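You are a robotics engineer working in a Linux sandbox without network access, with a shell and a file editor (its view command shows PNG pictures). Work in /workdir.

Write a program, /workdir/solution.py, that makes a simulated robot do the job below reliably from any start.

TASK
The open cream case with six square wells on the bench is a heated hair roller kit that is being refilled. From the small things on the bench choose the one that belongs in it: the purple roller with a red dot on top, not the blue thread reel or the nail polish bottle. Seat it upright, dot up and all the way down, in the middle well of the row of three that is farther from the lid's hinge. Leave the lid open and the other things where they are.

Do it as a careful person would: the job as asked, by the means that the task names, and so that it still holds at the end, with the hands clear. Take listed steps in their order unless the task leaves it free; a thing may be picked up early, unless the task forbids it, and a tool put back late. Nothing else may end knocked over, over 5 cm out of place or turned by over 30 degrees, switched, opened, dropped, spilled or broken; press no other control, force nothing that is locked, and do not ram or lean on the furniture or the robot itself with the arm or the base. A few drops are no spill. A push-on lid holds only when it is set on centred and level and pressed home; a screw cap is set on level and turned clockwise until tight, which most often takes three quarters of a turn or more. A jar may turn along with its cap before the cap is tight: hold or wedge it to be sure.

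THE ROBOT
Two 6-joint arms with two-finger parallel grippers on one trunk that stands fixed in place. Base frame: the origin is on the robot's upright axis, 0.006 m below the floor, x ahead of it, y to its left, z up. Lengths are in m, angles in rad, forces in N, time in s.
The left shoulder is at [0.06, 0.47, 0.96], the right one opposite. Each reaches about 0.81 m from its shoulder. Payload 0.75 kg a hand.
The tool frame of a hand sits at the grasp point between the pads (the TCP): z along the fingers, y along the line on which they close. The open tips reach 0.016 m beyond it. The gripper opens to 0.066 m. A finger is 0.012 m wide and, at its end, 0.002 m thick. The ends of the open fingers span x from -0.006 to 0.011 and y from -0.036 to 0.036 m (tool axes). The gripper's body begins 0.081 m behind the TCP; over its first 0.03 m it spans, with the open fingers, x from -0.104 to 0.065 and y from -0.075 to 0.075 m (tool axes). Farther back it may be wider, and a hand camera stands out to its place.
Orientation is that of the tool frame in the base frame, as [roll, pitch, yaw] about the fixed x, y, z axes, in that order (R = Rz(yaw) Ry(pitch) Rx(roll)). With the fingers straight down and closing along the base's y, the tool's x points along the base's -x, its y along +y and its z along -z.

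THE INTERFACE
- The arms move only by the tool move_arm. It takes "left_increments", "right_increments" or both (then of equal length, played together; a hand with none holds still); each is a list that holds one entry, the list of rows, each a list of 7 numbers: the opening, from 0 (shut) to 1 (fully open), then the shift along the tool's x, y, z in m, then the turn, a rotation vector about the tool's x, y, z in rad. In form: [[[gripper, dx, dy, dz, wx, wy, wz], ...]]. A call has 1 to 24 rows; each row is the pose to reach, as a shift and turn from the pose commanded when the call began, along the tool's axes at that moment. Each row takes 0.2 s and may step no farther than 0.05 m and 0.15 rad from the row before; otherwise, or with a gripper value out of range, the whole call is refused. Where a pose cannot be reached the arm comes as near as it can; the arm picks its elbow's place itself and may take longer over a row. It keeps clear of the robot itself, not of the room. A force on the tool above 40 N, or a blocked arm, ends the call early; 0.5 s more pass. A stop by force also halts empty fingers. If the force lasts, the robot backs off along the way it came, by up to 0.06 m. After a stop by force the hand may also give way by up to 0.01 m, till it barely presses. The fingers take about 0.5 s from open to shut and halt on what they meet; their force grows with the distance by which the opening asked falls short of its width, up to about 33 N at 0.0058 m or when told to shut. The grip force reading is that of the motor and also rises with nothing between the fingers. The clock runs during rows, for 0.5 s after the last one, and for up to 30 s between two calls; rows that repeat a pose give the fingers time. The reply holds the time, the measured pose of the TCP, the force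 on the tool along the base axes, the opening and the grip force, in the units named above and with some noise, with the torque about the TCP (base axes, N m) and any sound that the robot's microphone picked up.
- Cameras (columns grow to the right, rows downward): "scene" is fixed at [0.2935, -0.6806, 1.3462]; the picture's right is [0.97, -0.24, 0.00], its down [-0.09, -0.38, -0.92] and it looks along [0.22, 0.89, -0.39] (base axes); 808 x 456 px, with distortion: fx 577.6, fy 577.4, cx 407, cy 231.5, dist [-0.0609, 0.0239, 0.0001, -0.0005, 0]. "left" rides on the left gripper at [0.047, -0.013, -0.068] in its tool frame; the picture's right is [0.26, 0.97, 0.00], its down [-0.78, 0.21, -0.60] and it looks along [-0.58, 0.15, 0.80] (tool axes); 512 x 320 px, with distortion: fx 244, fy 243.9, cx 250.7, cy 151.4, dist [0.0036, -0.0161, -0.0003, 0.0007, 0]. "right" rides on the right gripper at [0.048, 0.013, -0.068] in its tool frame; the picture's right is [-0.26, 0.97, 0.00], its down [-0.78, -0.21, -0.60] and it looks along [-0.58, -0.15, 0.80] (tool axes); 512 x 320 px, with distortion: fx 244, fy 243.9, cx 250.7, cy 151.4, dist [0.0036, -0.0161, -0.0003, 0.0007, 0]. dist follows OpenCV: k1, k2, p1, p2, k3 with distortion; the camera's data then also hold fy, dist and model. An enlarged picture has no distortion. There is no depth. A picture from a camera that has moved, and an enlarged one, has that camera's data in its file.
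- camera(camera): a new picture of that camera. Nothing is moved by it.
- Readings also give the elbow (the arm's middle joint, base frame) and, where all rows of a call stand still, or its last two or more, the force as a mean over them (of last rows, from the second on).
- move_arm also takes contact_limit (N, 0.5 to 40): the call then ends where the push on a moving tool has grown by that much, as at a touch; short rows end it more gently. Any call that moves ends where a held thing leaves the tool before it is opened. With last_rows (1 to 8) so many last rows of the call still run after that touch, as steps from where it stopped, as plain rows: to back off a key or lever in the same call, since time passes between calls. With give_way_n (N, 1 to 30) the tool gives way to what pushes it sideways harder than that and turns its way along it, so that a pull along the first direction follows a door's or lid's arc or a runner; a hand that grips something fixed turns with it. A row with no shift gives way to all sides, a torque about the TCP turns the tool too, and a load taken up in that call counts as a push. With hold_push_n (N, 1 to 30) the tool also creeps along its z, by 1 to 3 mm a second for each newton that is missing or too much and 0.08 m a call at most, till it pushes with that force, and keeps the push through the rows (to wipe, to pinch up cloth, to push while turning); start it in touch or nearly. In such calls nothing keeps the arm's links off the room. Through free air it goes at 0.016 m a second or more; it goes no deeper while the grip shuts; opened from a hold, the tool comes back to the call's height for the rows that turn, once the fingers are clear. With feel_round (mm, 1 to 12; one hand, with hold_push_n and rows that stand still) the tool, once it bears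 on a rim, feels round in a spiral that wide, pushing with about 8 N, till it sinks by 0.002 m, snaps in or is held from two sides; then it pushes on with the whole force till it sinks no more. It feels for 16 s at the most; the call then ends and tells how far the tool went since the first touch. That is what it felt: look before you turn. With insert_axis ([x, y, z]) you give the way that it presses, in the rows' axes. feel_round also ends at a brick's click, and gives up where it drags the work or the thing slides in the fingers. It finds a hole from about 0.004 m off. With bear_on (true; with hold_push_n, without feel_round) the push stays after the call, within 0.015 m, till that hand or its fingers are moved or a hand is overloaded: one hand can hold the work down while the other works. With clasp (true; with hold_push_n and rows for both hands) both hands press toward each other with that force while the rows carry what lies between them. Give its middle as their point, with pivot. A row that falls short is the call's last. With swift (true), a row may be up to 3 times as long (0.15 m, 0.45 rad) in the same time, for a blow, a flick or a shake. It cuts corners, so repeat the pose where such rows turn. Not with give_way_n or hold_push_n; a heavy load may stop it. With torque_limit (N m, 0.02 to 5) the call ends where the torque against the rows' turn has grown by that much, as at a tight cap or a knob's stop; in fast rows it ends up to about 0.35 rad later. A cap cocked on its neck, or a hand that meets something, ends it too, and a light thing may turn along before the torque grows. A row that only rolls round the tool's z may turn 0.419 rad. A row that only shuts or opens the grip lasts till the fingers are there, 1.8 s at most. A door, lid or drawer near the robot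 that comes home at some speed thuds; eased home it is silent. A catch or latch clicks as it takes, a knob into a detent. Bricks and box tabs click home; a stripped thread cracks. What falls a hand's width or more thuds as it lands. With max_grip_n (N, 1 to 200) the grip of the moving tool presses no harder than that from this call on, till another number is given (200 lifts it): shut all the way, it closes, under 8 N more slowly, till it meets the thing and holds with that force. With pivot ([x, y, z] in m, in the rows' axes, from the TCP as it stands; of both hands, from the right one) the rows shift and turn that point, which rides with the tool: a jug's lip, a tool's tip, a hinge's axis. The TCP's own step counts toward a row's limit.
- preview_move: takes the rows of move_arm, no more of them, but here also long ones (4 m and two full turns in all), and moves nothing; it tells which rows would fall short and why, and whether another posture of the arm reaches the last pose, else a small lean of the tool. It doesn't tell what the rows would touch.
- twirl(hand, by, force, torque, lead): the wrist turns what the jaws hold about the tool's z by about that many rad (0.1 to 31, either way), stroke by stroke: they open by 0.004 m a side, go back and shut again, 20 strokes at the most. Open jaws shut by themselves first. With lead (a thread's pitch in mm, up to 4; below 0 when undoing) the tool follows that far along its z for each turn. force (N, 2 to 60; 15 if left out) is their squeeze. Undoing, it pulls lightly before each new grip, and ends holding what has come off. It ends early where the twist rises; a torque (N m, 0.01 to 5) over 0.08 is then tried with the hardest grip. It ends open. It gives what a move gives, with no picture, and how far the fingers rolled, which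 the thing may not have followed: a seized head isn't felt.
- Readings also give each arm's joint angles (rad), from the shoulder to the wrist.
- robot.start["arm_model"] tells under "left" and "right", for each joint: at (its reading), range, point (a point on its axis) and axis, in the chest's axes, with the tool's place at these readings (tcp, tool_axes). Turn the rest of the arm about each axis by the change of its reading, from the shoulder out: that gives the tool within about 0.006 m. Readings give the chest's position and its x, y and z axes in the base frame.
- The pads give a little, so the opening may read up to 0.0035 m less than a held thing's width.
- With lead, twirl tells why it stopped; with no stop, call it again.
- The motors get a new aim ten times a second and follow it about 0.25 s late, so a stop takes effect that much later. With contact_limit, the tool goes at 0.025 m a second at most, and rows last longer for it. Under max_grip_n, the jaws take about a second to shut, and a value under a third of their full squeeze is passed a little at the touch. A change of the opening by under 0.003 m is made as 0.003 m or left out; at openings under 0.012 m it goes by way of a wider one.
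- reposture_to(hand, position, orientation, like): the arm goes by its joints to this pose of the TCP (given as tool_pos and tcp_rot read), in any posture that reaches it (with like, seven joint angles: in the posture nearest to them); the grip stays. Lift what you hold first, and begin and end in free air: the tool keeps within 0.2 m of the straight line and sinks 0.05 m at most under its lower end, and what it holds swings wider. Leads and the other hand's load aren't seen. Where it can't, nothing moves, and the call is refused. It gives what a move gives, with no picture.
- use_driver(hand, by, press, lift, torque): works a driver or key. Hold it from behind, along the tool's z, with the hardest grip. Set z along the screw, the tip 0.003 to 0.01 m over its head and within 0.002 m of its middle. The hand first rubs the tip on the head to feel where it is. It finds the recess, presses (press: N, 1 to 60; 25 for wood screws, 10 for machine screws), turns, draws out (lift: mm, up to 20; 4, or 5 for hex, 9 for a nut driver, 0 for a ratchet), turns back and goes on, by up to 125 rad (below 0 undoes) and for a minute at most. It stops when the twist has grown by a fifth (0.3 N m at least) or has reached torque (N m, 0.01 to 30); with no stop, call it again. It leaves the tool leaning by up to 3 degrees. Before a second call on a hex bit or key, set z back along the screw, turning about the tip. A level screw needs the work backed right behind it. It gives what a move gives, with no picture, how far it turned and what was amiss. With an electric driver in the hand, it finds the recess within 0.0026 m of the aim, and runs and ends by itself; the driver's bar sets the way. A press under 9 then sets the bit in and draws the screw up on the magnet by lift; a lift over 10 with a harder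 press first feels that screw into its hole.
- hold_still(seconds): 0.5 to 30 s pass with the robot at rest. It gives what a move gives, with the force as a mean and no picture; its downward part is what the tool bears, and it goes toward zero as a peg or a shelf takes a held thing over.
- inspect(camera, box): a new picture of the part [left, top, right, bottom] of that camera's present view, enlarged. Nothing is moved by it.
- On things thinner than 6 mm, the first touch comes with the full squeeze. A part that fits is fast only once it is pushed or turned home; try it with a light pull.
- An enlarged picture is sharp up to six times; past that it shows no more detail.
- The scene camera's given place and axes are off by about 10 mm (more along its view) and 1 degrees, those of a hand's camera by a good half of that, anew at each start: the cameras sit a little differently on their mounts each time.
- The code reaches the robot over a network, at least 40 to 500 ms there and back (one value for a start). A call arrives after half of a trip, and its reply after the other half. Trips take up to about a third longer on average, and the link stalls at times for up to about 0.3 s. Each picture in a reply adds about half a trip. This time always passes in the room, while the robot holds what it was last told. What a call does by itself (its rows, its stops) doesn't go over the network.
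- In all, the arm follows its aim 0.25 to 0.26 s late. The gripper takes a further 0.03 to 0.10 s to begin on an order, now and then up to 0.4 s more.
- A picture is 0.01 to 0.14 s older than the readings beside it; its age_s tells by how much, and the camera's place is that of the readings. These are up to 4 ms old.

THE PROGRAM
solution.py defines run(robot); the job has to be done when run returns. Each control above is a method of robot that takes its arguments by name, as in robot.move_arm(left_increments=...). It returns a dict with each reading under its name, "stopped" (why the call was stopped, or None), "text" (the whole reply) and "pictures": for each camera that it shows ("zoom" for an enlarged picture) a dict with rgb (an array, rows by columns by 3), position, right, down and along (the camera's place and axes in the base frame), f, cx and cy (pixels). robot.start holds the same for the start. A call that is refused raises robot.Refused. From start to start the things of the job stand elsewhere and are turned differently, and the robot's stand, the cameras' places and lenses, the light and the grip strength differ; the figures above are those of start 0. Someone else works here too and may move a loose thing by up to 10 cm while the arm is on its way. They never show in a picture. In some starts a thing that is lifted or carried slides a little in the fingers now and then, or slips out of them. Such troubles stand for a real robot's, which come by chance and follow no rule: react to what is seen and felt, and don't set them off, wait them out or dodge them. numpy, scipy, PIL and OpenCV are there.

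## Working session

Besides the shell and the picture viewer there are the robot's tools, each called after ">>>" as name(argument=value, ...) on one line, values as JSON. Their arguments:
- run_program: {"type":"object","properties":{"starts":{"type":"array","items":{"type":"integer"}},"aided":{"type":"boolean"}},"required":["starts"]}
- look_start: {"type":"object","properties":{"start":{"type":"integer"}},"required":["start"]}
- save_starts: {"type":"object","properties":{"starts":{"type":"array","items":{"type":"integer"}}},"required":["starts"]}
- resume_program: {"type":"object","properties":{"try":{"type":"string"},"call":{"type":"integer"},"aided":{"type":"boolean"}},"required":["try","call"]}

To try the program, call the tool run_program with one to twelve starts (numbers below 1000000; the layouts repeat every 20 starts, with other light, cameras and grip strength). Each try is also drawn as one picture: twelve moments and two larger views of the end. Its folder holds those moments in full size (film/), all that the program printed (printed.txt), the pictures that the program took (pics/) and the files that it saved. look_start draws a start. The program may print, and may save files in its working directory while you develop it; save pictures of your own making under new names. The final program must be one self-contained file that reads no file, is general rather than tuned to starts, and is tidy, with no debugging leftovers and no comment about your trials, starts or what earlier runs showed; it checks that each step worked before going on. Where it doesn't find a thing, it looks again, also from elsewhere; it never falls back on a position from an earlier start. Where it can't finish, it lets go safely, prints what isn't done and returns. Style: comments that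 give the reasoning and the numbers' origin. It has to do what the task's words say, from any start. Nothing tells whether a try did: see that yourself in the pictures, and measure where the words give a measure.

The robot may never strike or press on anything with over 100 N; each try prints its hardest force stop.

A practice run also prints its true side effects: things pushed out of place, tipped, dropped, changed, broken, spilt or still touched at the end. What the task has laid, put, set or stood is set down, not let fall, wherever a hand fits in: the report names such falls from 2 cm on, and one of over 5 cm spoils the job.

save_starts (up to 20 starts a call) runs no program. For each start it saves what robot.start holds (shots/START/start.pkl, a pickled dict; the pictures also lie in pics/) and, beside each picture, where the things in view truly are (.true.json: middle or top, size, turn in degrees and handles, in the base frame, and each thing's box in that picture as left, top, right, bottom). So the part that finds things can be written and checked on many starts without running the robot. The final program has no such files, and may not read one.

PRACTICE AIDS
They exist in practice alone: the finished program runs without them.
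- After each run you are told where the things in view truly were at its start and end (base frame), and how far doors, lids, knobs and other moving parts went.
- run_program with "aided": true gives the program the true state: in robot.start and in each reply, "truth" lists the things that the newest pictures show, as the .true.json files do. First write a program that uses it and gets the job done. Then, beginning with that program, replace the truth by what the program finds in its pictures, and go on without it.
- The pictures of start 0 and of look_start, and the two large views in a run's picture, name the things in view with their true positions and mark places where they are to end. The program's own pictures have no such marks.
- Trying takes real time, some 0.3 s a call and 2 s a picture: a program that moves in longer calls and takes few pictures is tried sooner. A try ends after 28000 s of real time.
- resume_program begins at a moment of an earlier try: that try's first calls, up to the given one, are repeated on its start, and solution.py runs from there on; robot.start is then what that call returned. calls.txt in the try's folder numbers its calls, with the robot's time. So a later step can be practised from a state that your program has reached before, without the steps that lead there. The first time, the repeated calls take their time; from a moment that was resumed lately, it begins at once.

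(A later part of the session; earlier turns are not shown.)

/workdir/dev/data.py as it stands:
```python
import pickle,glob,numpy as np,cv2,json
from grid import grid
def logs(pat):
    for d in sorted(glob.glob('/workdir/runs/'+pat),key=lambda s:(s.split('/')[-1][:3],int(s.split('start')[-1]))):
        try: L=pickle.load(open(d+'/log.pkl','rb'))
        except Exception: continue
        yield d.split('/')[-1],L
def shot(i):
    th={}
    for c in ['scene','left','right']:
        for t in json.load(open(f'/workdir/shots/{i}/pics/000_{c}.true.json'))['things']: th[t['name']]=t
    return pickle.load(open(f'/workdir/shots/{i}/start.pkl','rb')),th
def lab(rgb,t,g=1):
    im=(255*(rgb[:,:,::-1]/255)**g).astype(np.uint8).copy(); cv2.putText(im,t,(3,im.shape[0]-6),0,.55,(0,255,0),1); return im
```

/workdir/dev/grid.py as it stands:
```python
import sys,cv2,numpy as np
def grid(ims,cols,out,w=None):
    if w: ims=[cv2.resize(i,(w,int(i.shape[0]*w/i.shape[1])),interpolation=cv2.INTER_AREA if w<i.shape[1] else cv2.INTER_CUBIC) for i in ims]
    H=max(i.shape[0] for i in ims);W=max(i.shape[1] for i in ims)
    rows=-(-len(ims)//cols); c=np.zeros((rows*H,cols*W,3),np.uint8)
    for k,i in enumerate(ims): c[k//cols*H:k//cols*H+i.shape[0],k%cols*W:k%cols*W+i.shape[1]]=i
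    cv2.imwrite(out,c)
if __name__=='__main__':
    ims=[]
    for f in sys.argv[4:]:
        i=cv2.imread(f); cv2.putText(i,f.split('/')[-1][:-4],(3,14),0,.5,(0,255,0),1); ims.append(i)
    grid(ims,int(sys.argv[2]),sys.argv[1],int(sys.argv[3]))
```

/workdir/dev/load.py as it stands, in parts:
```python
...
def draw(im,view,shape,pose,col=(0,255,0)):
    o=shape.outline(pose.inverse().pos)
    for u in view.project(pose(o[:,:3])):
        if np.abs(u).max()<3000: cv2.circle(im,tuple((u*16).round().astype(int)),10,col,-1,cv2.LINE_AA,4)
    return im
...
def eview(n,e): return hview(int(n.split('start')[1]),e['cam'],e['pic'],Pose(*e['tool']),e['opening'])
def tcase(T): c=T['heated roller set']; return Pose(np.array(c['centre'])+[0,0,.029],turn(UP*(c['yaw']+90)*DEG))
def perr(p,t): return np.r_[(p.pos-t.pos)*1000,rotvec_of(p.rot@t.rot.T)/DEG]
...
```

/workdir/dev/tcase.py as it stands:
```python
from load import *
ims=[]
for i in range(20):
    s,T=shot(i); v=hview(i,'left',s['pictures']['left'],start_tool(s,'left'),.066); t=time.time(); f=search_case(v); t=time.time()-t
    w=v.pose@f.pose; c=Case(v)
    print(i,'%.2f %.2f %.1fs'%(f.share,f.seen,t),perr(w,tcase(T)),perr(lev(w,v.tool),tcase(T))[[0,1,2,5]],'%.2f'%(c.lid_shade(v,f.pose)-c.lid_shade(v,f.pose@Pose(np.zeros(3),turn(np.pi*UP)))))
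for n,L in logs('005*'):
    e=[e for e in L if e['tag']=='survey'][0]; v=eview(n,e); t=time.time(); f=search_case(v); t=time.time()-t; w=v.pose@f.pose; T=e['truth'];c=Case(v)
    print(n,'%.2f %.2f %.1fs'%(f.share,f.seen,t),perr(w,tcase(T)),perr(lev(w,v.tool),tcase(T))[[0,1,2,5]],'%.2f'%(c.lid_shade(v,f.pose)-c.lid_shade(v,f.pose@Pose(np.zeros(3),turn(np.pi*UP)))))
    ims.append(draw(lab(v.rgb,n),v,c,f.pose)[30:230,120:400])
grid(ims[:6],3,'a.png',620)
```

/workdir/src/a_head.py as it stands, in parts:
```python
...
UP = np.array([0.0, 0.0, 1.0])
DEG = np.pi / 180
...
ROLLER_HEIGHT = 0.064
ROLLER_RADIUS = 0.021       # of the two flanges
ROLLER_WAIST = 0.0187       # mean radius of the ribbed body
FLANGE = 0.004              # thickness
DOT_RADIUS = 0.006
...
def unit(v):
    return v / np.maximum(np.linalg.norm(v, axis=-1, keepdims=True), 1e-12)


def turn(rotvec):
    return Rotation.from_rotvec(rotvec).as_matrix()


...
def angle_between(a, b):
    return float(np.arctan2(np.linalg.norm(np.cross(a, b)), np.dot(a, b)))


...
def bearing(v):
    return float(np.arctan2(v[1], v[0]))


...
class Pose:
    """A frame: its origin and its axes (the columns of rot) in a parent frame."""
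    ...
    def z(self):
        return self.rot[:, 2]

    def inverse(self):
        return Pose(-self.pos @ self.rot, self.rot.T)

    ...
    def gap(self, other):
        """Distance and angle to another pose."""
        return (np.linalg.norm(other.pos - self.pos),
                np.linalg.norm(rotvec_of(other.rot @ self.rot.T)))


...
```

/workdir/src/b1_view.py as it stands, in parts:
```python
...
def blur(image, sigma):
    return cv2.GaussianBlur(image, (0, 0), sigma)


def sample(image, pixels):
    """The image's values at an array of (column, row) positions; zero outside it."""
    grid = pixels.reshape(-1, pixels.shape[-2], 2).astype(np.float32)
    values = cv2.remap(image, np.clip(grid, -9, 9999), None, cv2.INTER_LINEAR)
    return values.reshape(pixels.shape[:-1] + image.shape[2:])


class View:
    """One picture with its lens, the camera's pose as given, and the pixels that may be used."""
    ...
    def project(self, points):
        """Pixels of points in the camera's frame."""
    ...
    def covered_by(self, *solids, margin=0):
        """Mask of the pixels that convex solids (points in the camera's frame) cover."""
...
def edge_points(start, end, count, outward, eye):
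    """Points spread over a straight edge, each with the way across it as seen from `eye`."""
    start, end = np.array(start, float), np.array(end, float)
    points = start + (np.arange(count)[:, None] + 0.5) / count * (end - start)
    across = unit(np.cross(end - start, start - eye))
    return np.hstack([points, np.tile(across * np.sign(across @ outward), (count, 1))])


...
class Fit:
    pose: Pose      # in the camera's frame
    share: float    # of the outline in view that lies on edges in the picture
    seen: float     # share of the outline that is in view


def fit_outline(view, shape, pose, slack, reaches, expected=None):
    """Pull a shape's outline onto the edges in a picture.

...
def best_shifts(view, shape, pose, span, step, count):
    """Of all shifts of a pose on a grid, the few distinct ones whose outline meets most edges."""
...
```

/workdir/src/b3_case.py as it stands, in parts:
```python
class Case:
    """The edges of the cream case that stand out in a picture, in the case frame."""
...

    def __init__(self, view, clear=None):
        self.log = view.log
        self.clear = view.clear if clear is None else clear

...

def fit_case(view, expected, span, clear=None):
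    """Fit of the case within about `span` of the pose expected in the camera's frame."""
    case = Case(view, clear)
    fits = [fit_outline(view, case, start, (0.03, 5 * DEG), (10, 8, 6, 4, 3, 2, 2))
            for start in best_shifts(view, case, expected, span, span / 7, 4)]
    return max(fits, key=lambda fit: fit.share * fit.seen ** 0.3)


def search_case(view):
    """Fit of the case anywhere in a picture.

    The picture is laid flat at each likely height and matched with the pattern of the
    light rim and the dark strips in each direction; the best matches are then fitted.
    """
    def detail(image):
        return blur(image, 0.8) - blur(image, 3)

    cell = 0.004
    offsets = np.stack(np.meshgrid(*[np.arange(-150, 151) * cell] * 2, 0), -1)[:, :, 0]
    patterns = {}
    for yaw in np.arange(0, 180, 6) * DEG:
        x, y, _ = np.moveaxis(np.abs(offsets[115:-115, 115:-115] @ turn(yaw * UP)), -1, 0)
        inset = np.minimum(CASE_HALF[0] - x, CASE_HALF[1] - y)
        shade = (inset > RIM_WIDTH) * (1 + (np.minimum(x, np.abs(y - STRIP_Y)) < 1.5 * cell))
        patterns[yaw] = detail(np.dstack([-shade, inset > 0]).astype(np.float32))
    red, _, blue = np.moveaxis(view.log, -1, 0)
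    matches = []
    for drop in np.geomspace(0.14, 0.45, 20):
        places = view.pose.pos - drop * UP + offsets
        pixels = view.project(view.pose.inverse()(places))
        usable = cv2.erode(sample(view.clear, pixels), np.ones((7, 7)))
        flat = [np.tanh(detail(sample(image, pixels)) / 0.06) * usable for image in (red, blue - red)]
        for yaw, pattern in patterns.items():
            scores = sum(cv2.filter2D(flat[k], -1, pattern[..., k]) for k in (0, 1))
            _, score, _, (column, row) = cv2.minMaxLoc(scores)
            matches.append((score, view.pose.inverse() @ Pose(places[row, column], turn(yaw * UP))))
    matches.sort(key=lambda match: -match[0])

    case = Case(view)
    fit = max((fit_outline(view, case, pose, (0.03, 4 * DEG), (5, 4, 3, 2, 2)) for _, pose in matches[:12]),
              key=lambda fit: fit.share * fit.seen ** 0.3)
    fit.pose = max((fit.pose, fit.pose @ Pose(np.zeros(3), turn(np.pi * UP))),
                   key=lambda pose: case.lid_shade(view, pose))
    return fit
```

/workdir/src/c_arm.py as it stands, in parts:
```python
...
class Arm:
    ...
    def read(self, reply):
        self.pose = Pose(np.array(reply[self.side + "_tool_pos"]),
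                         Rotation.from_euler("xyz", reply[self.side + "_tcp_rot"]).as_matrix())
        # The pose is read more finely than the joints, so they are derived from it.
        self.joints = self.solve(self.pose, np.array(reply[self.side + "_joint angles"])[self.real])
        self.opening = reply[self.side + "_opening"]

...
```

View /workdir/dev/a.png

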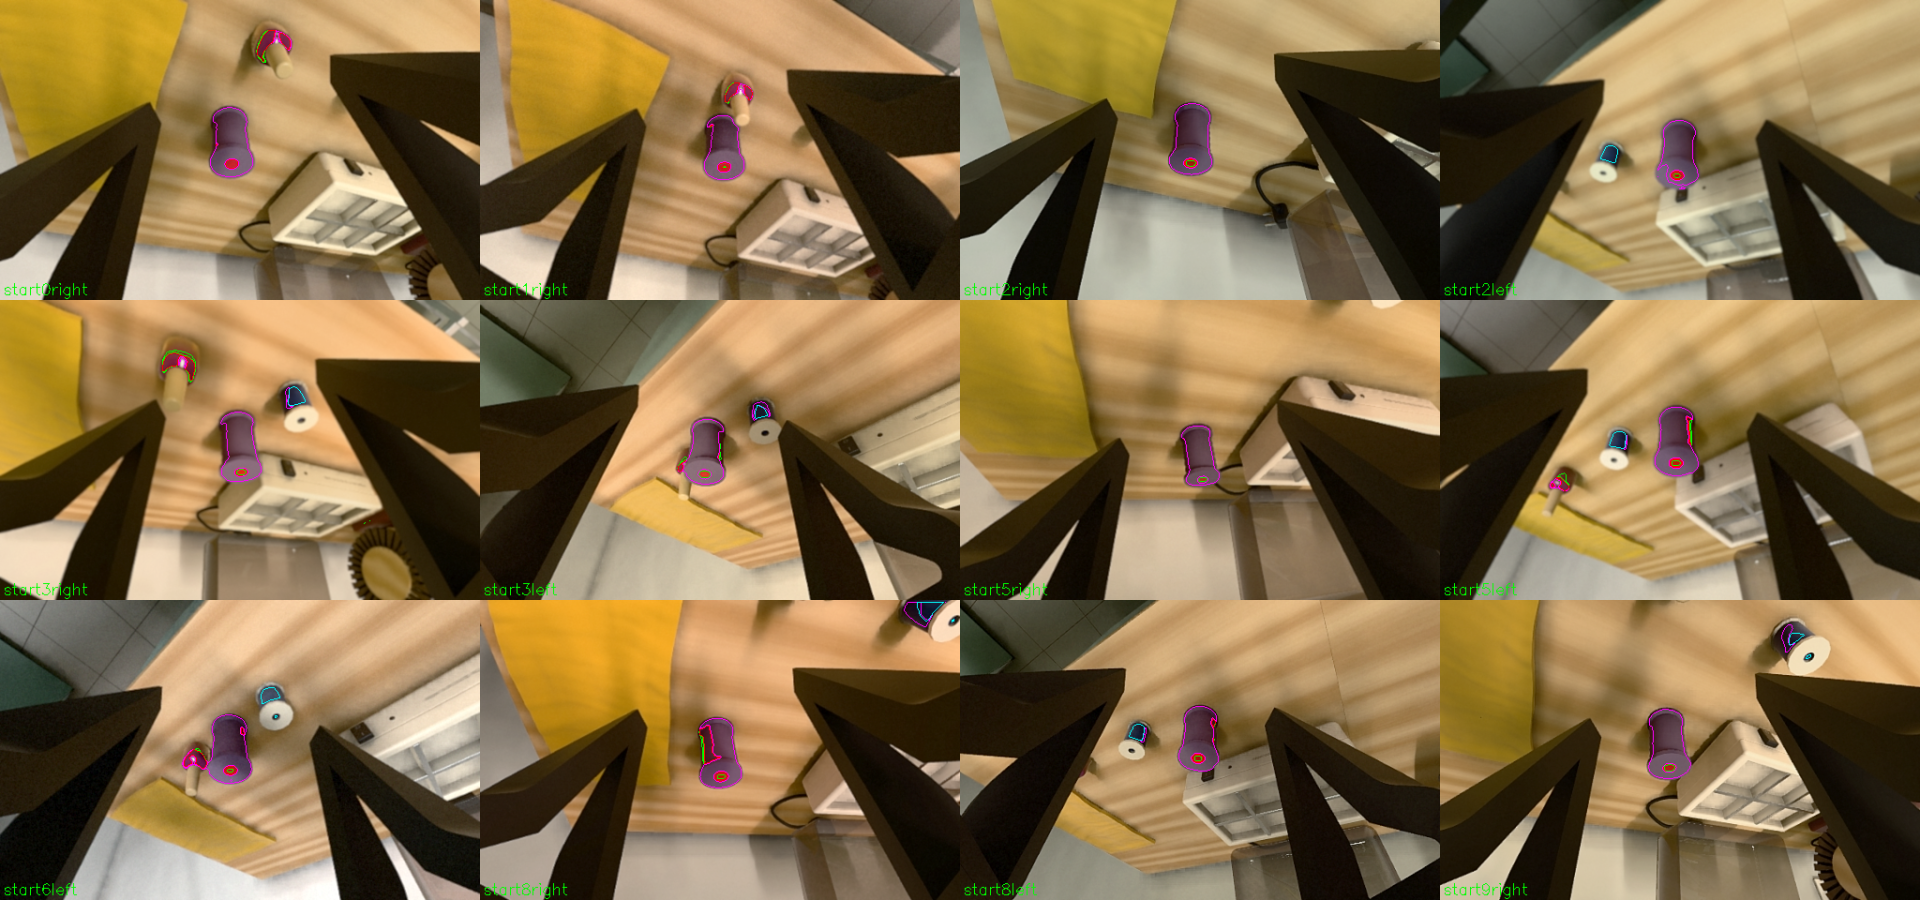

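View /workdir/dev/b.png

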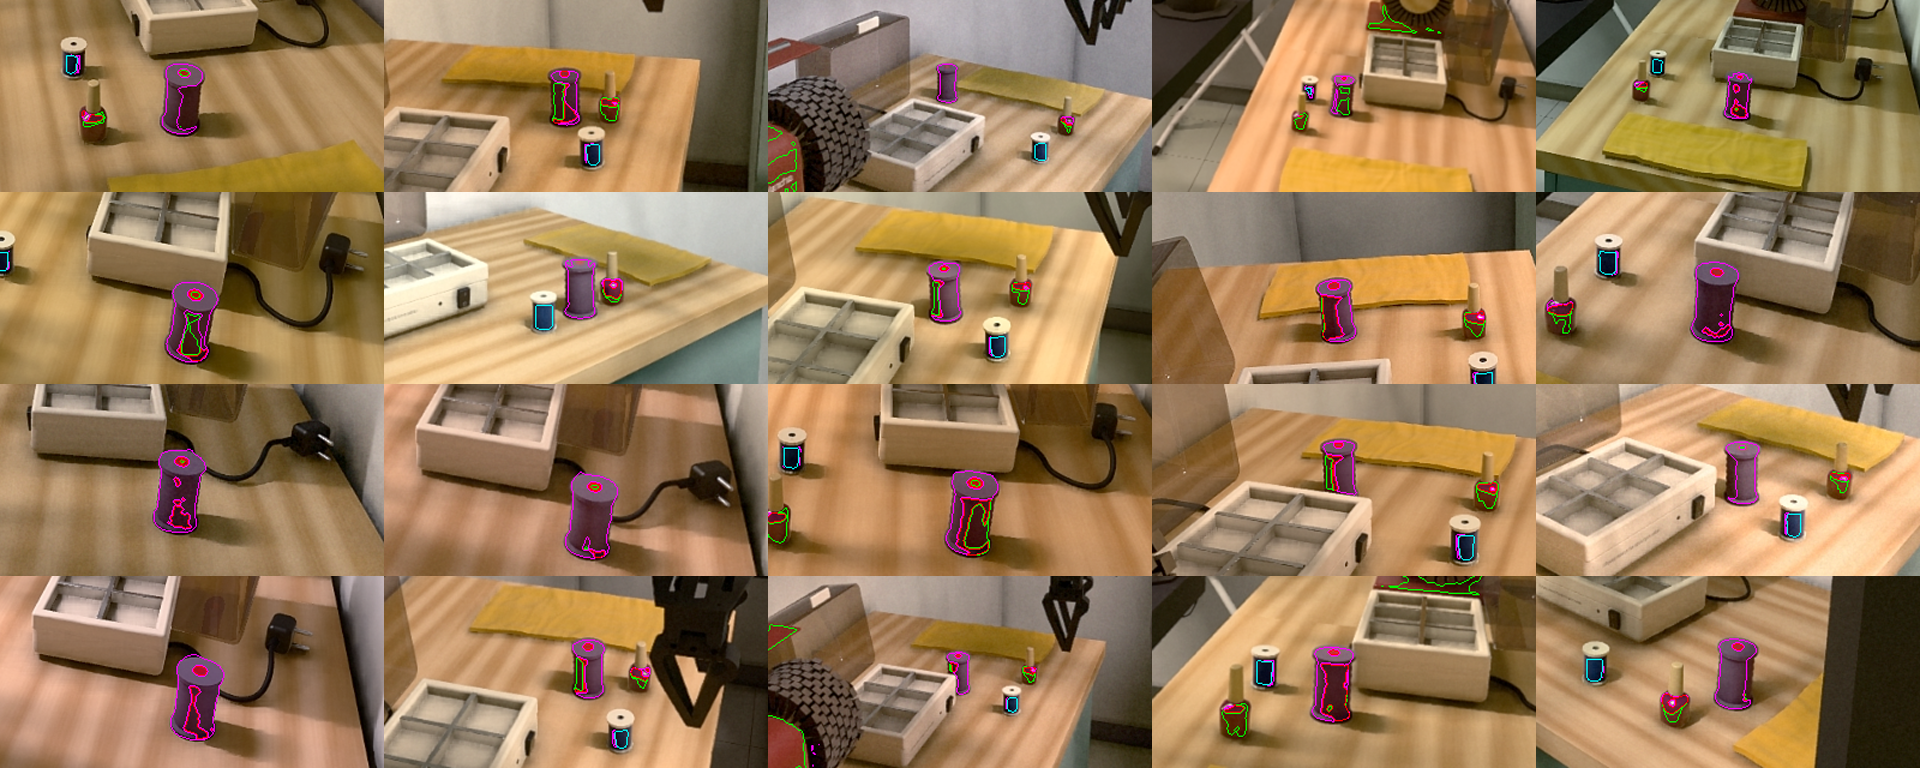

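```bash
cd /workdir && cat > src/b4_roller.py <<'E'
def circle(radius, z, count):
    angles = np.arange(count) * 2 * np.pi / count
    return np.c_[radius * np.cos(angles), radius * np.sin(angles), np.full(count, z)]


class Roller:
    """The purple roller's silhouette, in the roller frame."""

    MIDDLE = ROLLER_HEIGHT / 2 * UP
    # Radius, lower end and upper end of its three cylinders.
    PARTS = [(ROLLER_RADIUS, 0, FLANGE), (ROLLER_WAIST, FLANGE, ROLLER_HEIGHT - FLANGE),
             (ROLLER_RADIUS, ROLLER_HEIGHT - FLANGE, ROLLER_HEIGHT)]
    SOLIDS = [np.vstack([circle(radius, z, 24) for z in ends]) for radius, *ends in PARTS]

    def __init__(self, view):
        self.clear = view.clear
        self.green = blur(view.rgb[..., 1], 0.8)
        self.magenta = view.log @ np.float32([1, -2, 1])

    @classmethod
    def placed(cls, middle, axis):
        """The pose of a roller with this middle and this direction from foot to dot."""
        rot = turn(bearing(axis) * UP) @ turn([0.0, angle_between(UP, axis), 0.0])
        return Pose(middle - rot @ cls.MIDDLE, rot)

    def outline(self, eye):
        """Of the flanges' circles and the parts' flanks, the points that have nothing behind or before them."""
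        flank = np.arccos(min(ROLLER_WAIST / np.linalg.norm(eye[:2]), 1))
        edges = []
        for radius, low, high in self.PARTS:
            for angle in bearing(eye) + np.array([flank, -flank]):
                out = np.array([np.cos(angle), np.sin(angle), 0])
                edges.append(edge_points(radius * out + low * UP, radius * out + high * UP,
                                         round((high - low) / 0.002), out, eye))
        rims = np.vstack([circle(radius, z, 60) for radius, *ends in self.PARTS[::2] for z in ends])
        across = unit(np.cross(np.cross(UP, rims), rims - eye))
        edges = np.vstack(edges + [np.c_[rims, across], np.c_[rims, -across]])
        rays = edges[:, :3] + 2e-4 * edges[:, 3:] - eye
        nearest = -rays[:, :2] @ eye[:2] / np.sum(rays[:, :2] ** 2, axis=1)
        free = np.ones(len(edges), bool)
        for radius, *ends in self.PARTS:
            first, last = np.sort((np.array(ends)[:, None] - eye[2]) / (rays[:, 2] + 1e-12), axis=0)
            free &= np.linalg.norm(eye[:2] + np.clip(nearest, first, last)[:, None] * rays[:, :2], axis=1) > radius
        return edges[free]

    def strength(self, inside, outside, outline):
        """Edges count from dark to light, where the dark side is the more magenta."""
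        deeper = 2 * unit(inside - outside)
        within, beyond = sample(self.magenta, inside + deeper), sample(self.magenta, outside - deeper)
        purple = np.clip(np.minimum(within, within - beyond) / 0.15, 0, 1)
        return purple * np.maximum(sample(self.green, outside) - sample(self.green, inside), 0) / 5


def fit_roller(view, expected, slack, span=0.0):
    """Fit of the roller near the pose expected in the camera's frame, searching `span` around it."""
    roller = Roller(view)
    # The ribs make the flanks wavy by nearly a millimetre, so the reach stays above that.
    pixels_per_mm = view.f[0] / 1000 / max(expected(roller.MIDDLE)[2], 0.05)
    reaches = np.maximum(np.array([12, 9, 6, 4, 3, 2, 1.5, 1.5]) * pixels_per_mm, 2).round()
    starts = [expected] + (best_shifts(view, roller, expected, span, span / 6, 2) if span else [])
    fits = [fit_outline(view, roller, start, slack, reaches) for start in starts]
    for fit in fits:    # a good outline must be filled with purple as well
        inside = view.covered_by(*map(fit.pose, roller.SOLIDS)) & (view.clear > 0)
        fit.share *= np.sum(roller.magenta[inside] > 0) / max(inside.sum(), 1)
    return max(fits, key=Fit.merit)


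def dot_on_near_end(view, pose):
    """Whether the roller's end that faces the camera bears the red dot; None if no end shows well."""
    eye = pose.inverse().pos
    end = ROLLER_HEIGHT * (eye[2] > ROLLER_HEIGHT / 2)
    dot, ring = (view.project(pose(circle(radius, end, 12))) for radius in (DOT_RADIUS / 3, 2.3 * DOT_RADIUS))
    if 0 < eye[2] < ROLLER_HEIGHT or abs(unit(eye - end * UP)[2]) < 0.3 or sample(view.clear, dot).min() < 1:
        return None
    return np.median(sample(view.log[..., 0], dot)) - np.median(sample(view.log[..., 0], ring))


E
python - <<'E'
p='/workdir/src/b1_view.py'; s=open(p).read()
s=s.replace("""    seen: float     # share of the outline that is in view
""","""    seen: float     # share of the outline that is in view

    def merit(self):
        return self.share * self.seen ** 0.3
"""); open(p,'w').write(s)
p='/workdir/src/b3_case.py'; s=open(p).read()
s=s.replace("key=lambda fit: fit.share * fit.seen ** 0.3","key=Fit.merit")
s=s.replace("""    def __init__(self, view, clear=None):
        self.log = view.log
        self.clear = view.clear if clear is None else clear""","""    def __init__(self, view):
        self.log, self.clear = view.log, view.clear""").replace(", clear=None):","):").replace("Case(view, clear)","Case(view)")
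open(p,'w').write(s)
E
cd dev && cat > t5.py <<'E'
from load import *
ims=[]
for n,L in logs('005*'):
    e=[e for e in L if e['tag']=='survey'][0]; v=eview(n,e); f=fit_case(v,v.pose.inverse()@tcase(e['truth']),.02); C=v.pose@f.pose; print(n,'%.2f'%f.share)
    for e in L:
        if e['cam']=='scene' or e['tag'] in('survey','put','released'): continue
        T=e['truth']; c=np.array(T['hair roller']['centre']); v=eview(n,e)
        if T['hair roller']['tilt']>20 or e['opening']<.01: break
        t=time.time(); f=fit_roller(v,v.pose.inverse()@Roller.placed(c,UP),(.02,4*DEG),.018); w=v.pose@f.pose; d=dot_on_near_end(v,f.pose)
        s='  %-7s %s %.2f %.2f %s %s %s'%(e['tag'],e['cam'][0],f.share,f.seen,(w(Roller.MIDDLE)-c)*1000,w.z[:2]/DEG,d and '%.2f'%d)
        im=draw(lab(v.rgb,n[4:]+e['tag'],.8),v,Roller(v),f.pose); q=f.share
        if e['tag'] in('hover','final'):
            v.clear[v.covered_by(*map(f.pose,Roller.SOLIDS),margin=5)]=0
            g=fit_case(v,v.pose.inverse()@C,.014); r=g.pose.inverse()@f.pose; draw(im,v,Case(v),g.pose,(0,255,255)); q=min(q,g.share)
            s+=' | %.2f %.2f %s %s'%(g.share,g.seen,(r(Roller.MIDDLE)-tcase(T).inverse()(c))*1000,perr(v.pose@g.pose,C))
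        ims.append((q,im))
        if n[4:] in sys.argv[1:] or (e['tag']=='hover' and last!='hover') or q<.55: print(' '.join(s.split()))
        last=e['tag']
ims.sort(key=lambda a:a[0]); grid([i for _,i in ims[:24:2]],4,'a.png',480)
E
python t5.py start2 start12
```

```text
005_start0 0.83
005_start1 0.89
at r 0.49 0.88 [-3.2 2.6 1.4] [-1. -0.3] None
shut r 0.52 0.64 [-1.9 3.2 1. ] [ 0.8 -1.1] None
005_start2 0.91
look r 0.95 1.00 [-4.9 -4.6 -1.6] [ 2.5 -3.3] 0.57
pre r 0.97 0.66 [-0. -6. -1.6] [ 2. -4.6] 0.68
at r 0.96 0.67 [ 1.1 -8.9 -0.7] [ 2.3 -4.5] None
shut r 0.90 0.56 [ 2. -8.1 -0. ] [ 2.4 -4.8] None
carried r 0.87 0.56 [ 2.3 -7. -2.2] [ 2.4 -3.5] None
look l 0.89 1.00 [ 1.7 -1.7 -1.3] [-0.9 -1.2] 0.56
pre l 0.92 0.79 [ 0.1 -1.7 -3.1] [-2. -1.6] 0.51
at l 0.86 0.96 [-2.2 -1.5 -2.4] [-1.4 -1.9] None
shut l 0.92 0.79 [-2.2 -1. -2.1] [-1.9 -0.2] None
hover l 0.89 0.73 [-1.6 -0.6 -2. ] [0.3 0.8] None | 0.80 0.38 [-0. 2.4 -0.4] [-2.9 -1.5 0.2 1.4 -0.2 0.3]
hover l 0.86 0.73 [-1.6 -0.9 -2.3] [0.4 0.3] None | 0.76 0.34 [-0.4 1.9 0. ] [-2.3 -1.6 -0.2 1.3 -0.4 0.3]
hover l 0.84 0.73 [-2.3 -1.2 -1.8] [ 0.8 -0.2] None | 0.71 0.29 [-0.9 -0. -0. ] [-3. -1.1 0.3 0.9 -0.1 -0.3]
hover l 0.86 0.72 [-1. -1.3 -2.2] [-0.1 0.5] None | 0.73 0.27 [ 0.6 0. -0.1] [-3.1 -1.4 0.3 0.7 -0.6 -0.4]
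final l 0.84 1.00 [ 1.6 -0.2 -2.8] [-0.8 -1.6] 0.57 | 0.89 0.76 [-0.1 -0.2 -1.2] [0. 0. 0.4 0.4 0. 0.1]
005_start3 0.93
pre r 0.00 0.00 [ 0. 0. -0.] [ 0. -0.] None
hover l 0.89 0.75 [-3. -1.6 1.8] [0.9 0.9] None | 0.82 0.40 [0. 0. 0.2] [-2.4 0.8 0.6 0.5 0.2 0.2]
005_start5 0.83
hover l 0.92 0.54 [ 1.3 3.8 -3.1] [-0.1 1.6] None | 0.79 0.32 [ 1.5 0.3 -0.4] [ 1. -2.2 0.7 0.2 0.7 0.8]
005_start6 0.91
hover l 0.95 0.71 [-2.7 1.8 2.3] [0.4 2.9] None | 0.80 0.39 [-0.1 0.9 0.2] [ 0.6 4.8 1.2 -0. 0.7 1.1]
005_start8 0.95
hover l 0.58 0.86 [ 8.2 -1.5 -8.5] [-1.2 -4.8] None | 0.87 0.37 [ 7.6 -7.1 -1.3] [ 5.1 2.5 1.2 1.8 -1.1 0.1]
005_start9 0.87
hover l 0.90 0.61 [-0.4 2.6 -1.7] [3.4 2.6] None | 0.75 0.34 [ 0.7 -1. 0.5] [ 0. -3.4 0.8 -1.2 1. -0.2]
005_start12 0.90
look l 0.95 1.00 [ 1.4 6.4 -7.9] [ 1.2 -0.2] 0.52
pre l 0.97 0.63 [ 4.1 4.2 -5.8] [1. 0.6] 0.56
at l 0.97 0.69 [ 4.9 5.2 -4.7] [1.9 0.1] None
shut l 0.91 0.58 [ 5. 4.6 -4.1] [2.5 0.7] None
hover l 0.94 0.61 [ 3. 3.9 -5. ] [2.9 1. ] None | 0.83 0.28 [ 6.4 -11.6 -4.3] [-3.8 8.5 3.2 -0.7 1.1 -1.2]
hover l 0.90 0.60 [ 2.6 4.7 -3.7] [2.7 1.2] None | 0.80 0.34 [ 1. -0.3 0.7] [3. 0.4 0.3 0.1 0.2 0.8]
hover l 0.82 0.61 [ 3.6 4.4 -3.3] [2.9 1. ] None | 0.71 0.41 [ 2.7 -2.5 0.5] [2.5 1.9 0.8 0.1 0.3 0.1]
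hover l 0.79 0.59 [ 2.1 5.4 -3.9] [2.5 1.1] None | 0.75 0.40 [ 1.1 -1.1 0.3] [2.8 1.9 0.4 0.2 0.3 0.4]
final l 0.84 1.00 [-1.2 3.5 -4.1] [1.6 0.3] 0.58 | 0.90 0.73 [-0.5 -1.2 0. ] [ 1.3 -0. 0.6 -0. -0.2 -0.1]
005_start14 0.89
hover l 0.98 0.62 [-0.4 4.1 0.4] [ 0.5 -0. ] None | 0.82 0.34 [-0.4 0.8 0.6] [ 3.7 6. 1.4 0.8 -0.6 1.3]
005_start15 0.90
005_start19 0.90
hover l 0.96 0.73 [-0.1 4.3 -0.5] [2.1 1.5] None | 0.79 0.39 [-0.4 -0.3 0.2] [1.2 0.9 0.6 0.4 0.5 0.6]
```

View /workdir/dev/a.png

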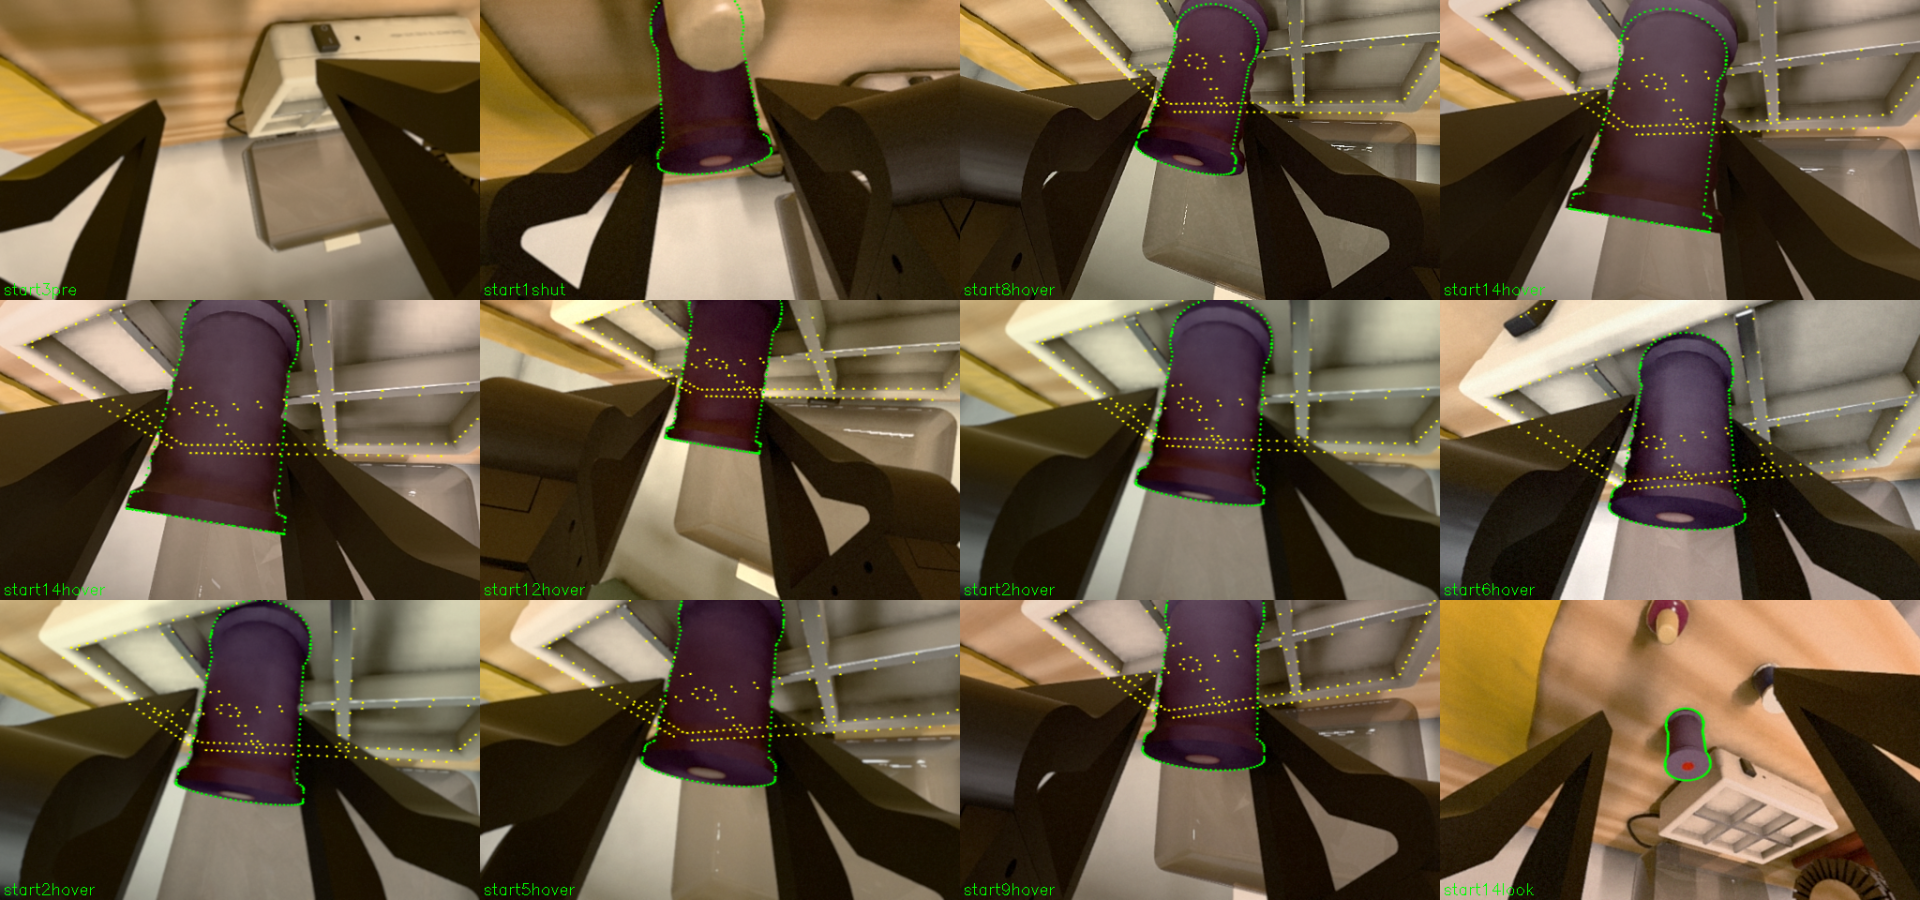

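```bash
cd /workdir && python - <<'E'
p='/workdir/src/b4_roller.py'; s=open(p).read()
s=s.replace("""np.clip(np.minimum(within, within - beyond) / 0.15, 0, 1)""","""np.clip(np.minimum(within, 0.25 - beyond) / 0.15, 0, 1)""").replace("where the dark side is the more magenta","where only the dark side is magenta")
open(p,'w').write(s)
p='/workdir/src/b3_case.py'; s=open(p).read()
old=s[s.index("def fit_case"):s.index("def search_case")]
new='''def fit_case(view, expected, slack):
    """Fit of the case near the pose expected in the camera's frame; `slack` as in fit_outline."""
    def likelihood(fit):
        return fit.merit() - 0.02 * np.sum(np.square(np.divide(fit.pose.gap(expected), slack)))

    case = Case(view)
    starts = [expected] + best_shifts(view, case, expected, 2 * slack[0], slack[0] / 4, 4)
    starts += [starts[1] @ Pose(np.zeros(3), turn(sign * slack[1] * axis)) for axis in np.eye(3) for sign in (1, -1)]
    return max((fit_outline(view, case, start, slack, (10, 8, 6, 4, 3, 2, 2), expected) for start in starts),
               key=likelihood)


'''
s=s.replace(old,new)
s=s.replace("""              key=Fit.merit)
    fit.pose""","""              key=Fit.merit)
    fit = max(fit, fit_case(view, fit.pose, (0.012, 3 * DEG)), key=Fit.merit)
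    fit.pose""").replace("np.arange(-150, 151)","np.arange(-125, 126)").replace("115:-115, 115:-115","90:-90, 90:-90")
open(p,'w').write(s)
E
cd dev; sed -i "s/tcase(e\['truth'\]),.02)/tcase(e['truth']),(.012,3*DEG))/; s/@C,.014)/@C,(.006,1.5*DEG))/; s/q<.55/q<.65/" t5.py; python t5.py | grep -v ^005 & python tcase.py > tc.txt; wait; awk '{printf "%s:%s/%s ",$1,$2,$3}' tc.txt; echo
cat > t6.py <<'E'
from load import *
rows={}
def go(v,T,tag):
    bench=T['hair roller']['foot_top_z'][0]
    r,g,b=np.moveaxis(blur(v.log,1),-1,0); m=((r+b-2*g>.25)|((b-r>.1)&(b-g>.1)))&(v.clear>0)
    n,lb,st,ce=cv2.connectedComponentsWithStats(m.astype(np.uint8)); rim=cv2.dilate(1-v.clear,np.ones((5,5)))>0
    for k in range(1,n):
        if st[k,4]<10: continue
        rc=v.ray(ce[k]); ray=v.pose.rot@rc
        if ray[2]>-.1: continue
        d=(bench+.022-v.pose.pos[2])/ray[2]; p=v.pose.pos+d*ray; a=d*d*rc[2]**3/v.f[0]**2*1e6; M=lb==k
        if np.linalg.norm(p-tcase(T).pos)>.5 or a*M.sum()<80: continue
        nm=min(('hair roller','thread reel','nail polish bottle'),key=lambda q:angle_between(ray,T[q]['centre']-v.pose.pos))
        if angle_between(ray,T[nm]['centre']-v.pose.pos)*d>.04: nm='other'
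        elif rim[M].any(): continue
        h=unit(ray*[1,1,0]); e=(p-T.get(nm,T['hair roller'])['centre'])*1000
        rows.setdefault((tag,nm),[]).append([a*M.sum(),a*(M&(b-g>.05)&(r-g>.2)&(r-g<.65)).sum(),a*(M&(b-g>.1)&(r-g>.7)).sum(),a*(M&(b-r>.1)).sum(),e@h,e@np.cross(UP,h)])
for i in range(20): s,T=shot(i); go(View(s['pictures']['scene']),T,'scene')
for n,L in logs('005*'):
    for e in L:
        if e['tag'] in('look','survey'): go(eview(n,e),e['truth'],'hand')
for k,r in sorted(rows.items()):
    r=np.array(r); print(k,len(r),'tot/purple/crimson/blue/along/across'); print('   ',*[np.percentile(r,q,axis=0).astype(int) for q in(0,50,100)])
E
python t6.py; python -c "
from data import *
print(shot(0)[0]['arm_model']['left']['range'],shot(0)[0]['arm_model']['right']['range'])"
```

```text
at r 0.49 0.88 [-3.3 2.6 1.4] [-1. -0.3] None
shut r 0.52 0.64 [-1.9 3.2 1. ] [ 0.9 -1.1] None
hover l 0.89 0.73 [-1.6 -0.6 -2. ] [0.3 0.7] None | 0.74 0.37 [-0.9 -0.9 0.3] [-1.7 0.3 -0.1 0.3 -0.5 -0.6]
pre r 0.00 0.00 [ 0. 0. -0.] [ 0. -0.] None
hover l 0.89 0.75 [-3. -1.6 1.8] [0.9 0.9] None | 0.79 0.40 [ 0. -0. 0.2] [-2.5 0.9 0.7 0.5 0.2 0.1]
hover l 0.91 0.54 [ 1.5 3.7 -3.1] [0.4 1.5] None | 0.82 0.32 [ 1.7 0.1 -0.1] [ 1.1 -2.1 0.7 0.1 0.5 0.7]
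hover l 0.95 0.71 [-2.7 1.8 2.3] [0.4 2.9] None | 0.81 0.39 [-0. 0.6 0.2] [ 0.6 4.9 1.2 -0.2 0.6 1. ]
hover l 0.93 0.65 [ 1.1 3.9 -6.4] [ 0.3 -5.2] None | 0.89 0.36 [ 0.7 -1.8 0.4] [ 5.1 2.6 1.2 1.7 -1. -0.1]
hover l 0.90 0.61 [-0.3 2.6 -1.7] [3.4 2.5] None | 0.76 0.33 [ 0.8 -0.9 0.5] [ 0. -3.5 0.8 -1.2 0.9 -0.1]
hover l 0.94 0.61 [ 3. 3.9 -5. ] [2.9 1. ] None | 0.86 0.29 [ 2.1 -0.6 -0.4] [ 1.8 -0.1 -0.2 0.4 0.3 0.5]
hover l 0.98 0.62 [-0.4 4.1 0.4] [ 0.5 -0. ] None | 0.80 0.34 [-0.4 0.8 0.5] [ 3.7 5.9 1.4 0.8 -0.5 1.2]
hover l 0.96 0.73 [-0.1 4.3 -0.5] [2.1 1.5] None | 0.82 0.38 [-0.3 -0.7 0.2] [1.3 1.1 0.5 0.2 0.4 0.5]
0:0.76/1.00 1:0.91/0.76 2:0.85/0.87 3:0.88/0.95 4:0.77/0.99 5:0.85/1.00 6:0.98/0.52 7:0.81/1.00 8:0.82/1.00 9:0.88/0.82 10:0.53/1.00 11:0.91/1.00 12:0.86/0.99 13:0.87/0.85 14:0.84/1.00 15:0.91/0.61 16:0.93/0.73 17:0.86/0.56 18:0.84/1.00 19:0.85/0.97 005_start0:0.83/0.94 005_start1:0.90/0.85 005_start2:0.90/0.87 005_start3:0.94/0.84 005_start5:0.83/0.89 005_start6:0.92/0.86 005_start8:0.95/0.84 005_start9:0.87/0.86 005_start12:0.91/0.84 005_start14:0.89/0.90 005_start15:0.90/0.89 005_start19:0.90/0.84 
('hand', 'hair roller') 21 tot/purple/crimson/blue/along/across
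    [2320 1833    0    0    2  -12] [2850 2265   64    0   11    0] [3634 2650  610    0   33    7]
('hand', 'nail polish bottle') 6 tot/purple/crimson/blue/along/across
    [342   6 135   0 -14  -4] [373  20 185   0  -7  -2] [433  56 204   0   0   7]
('hand', 'other') 6 tot/purple/crimson/blue/along/across
    [ 83   0   0   0 314  73] [174   0   0   0 387 206] [561   0   0   0 423 332]
('hand', 'thread reel') 18 tot/purple/crimson/blue/along/across
    [123   0   0  46 -34 -15] [229  35   0 171 -16  -3] [322  61   0 305   5   4]
('scene', 'hair roller') 20 tot/purple/crimson/blue/along/across
    [2242  387    0    0  -32  -16] [2591 1417  177    0   24    3] [3039 2301  922    0   97   25]
('scene', 'nail polish bottle') 20 tot/purple/crimson/blue/along/across
    [256   0   0   0 -47 -19] [463  18 145   0   5   3] [715  86 393   0  51  25]
('scene', 'other') 47 tot/purple/crimson/blue/along/across
    [  81    0    0    0 -419 -549] [514   0   0   0 176 301] [30761    22     0  2664   595   486]
('scene', 'thread reel') 20 tot/purple/crimson/blue/along/across
    [276   0   0 114 -52 -17] [439  30   0 363  -5   3] [588 111   0 565  34  21]
[[-3.05433, 3.05433], [-1.81514, 1.22173], [0.0, 0.0], [0.03491, 3.10669], [-3.05433, 3.05433], [-1.8326, 2.19911], [-3.05433, 3.05433]] [[-3.05433, 3.05433], [-1.81514, 1.22173], [0.0, 0.0], [0.03491, 3.10669], [-3.05433, 3.05433], [-1.8326, 2.19911], [-3.05433, 3.05433]]
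```

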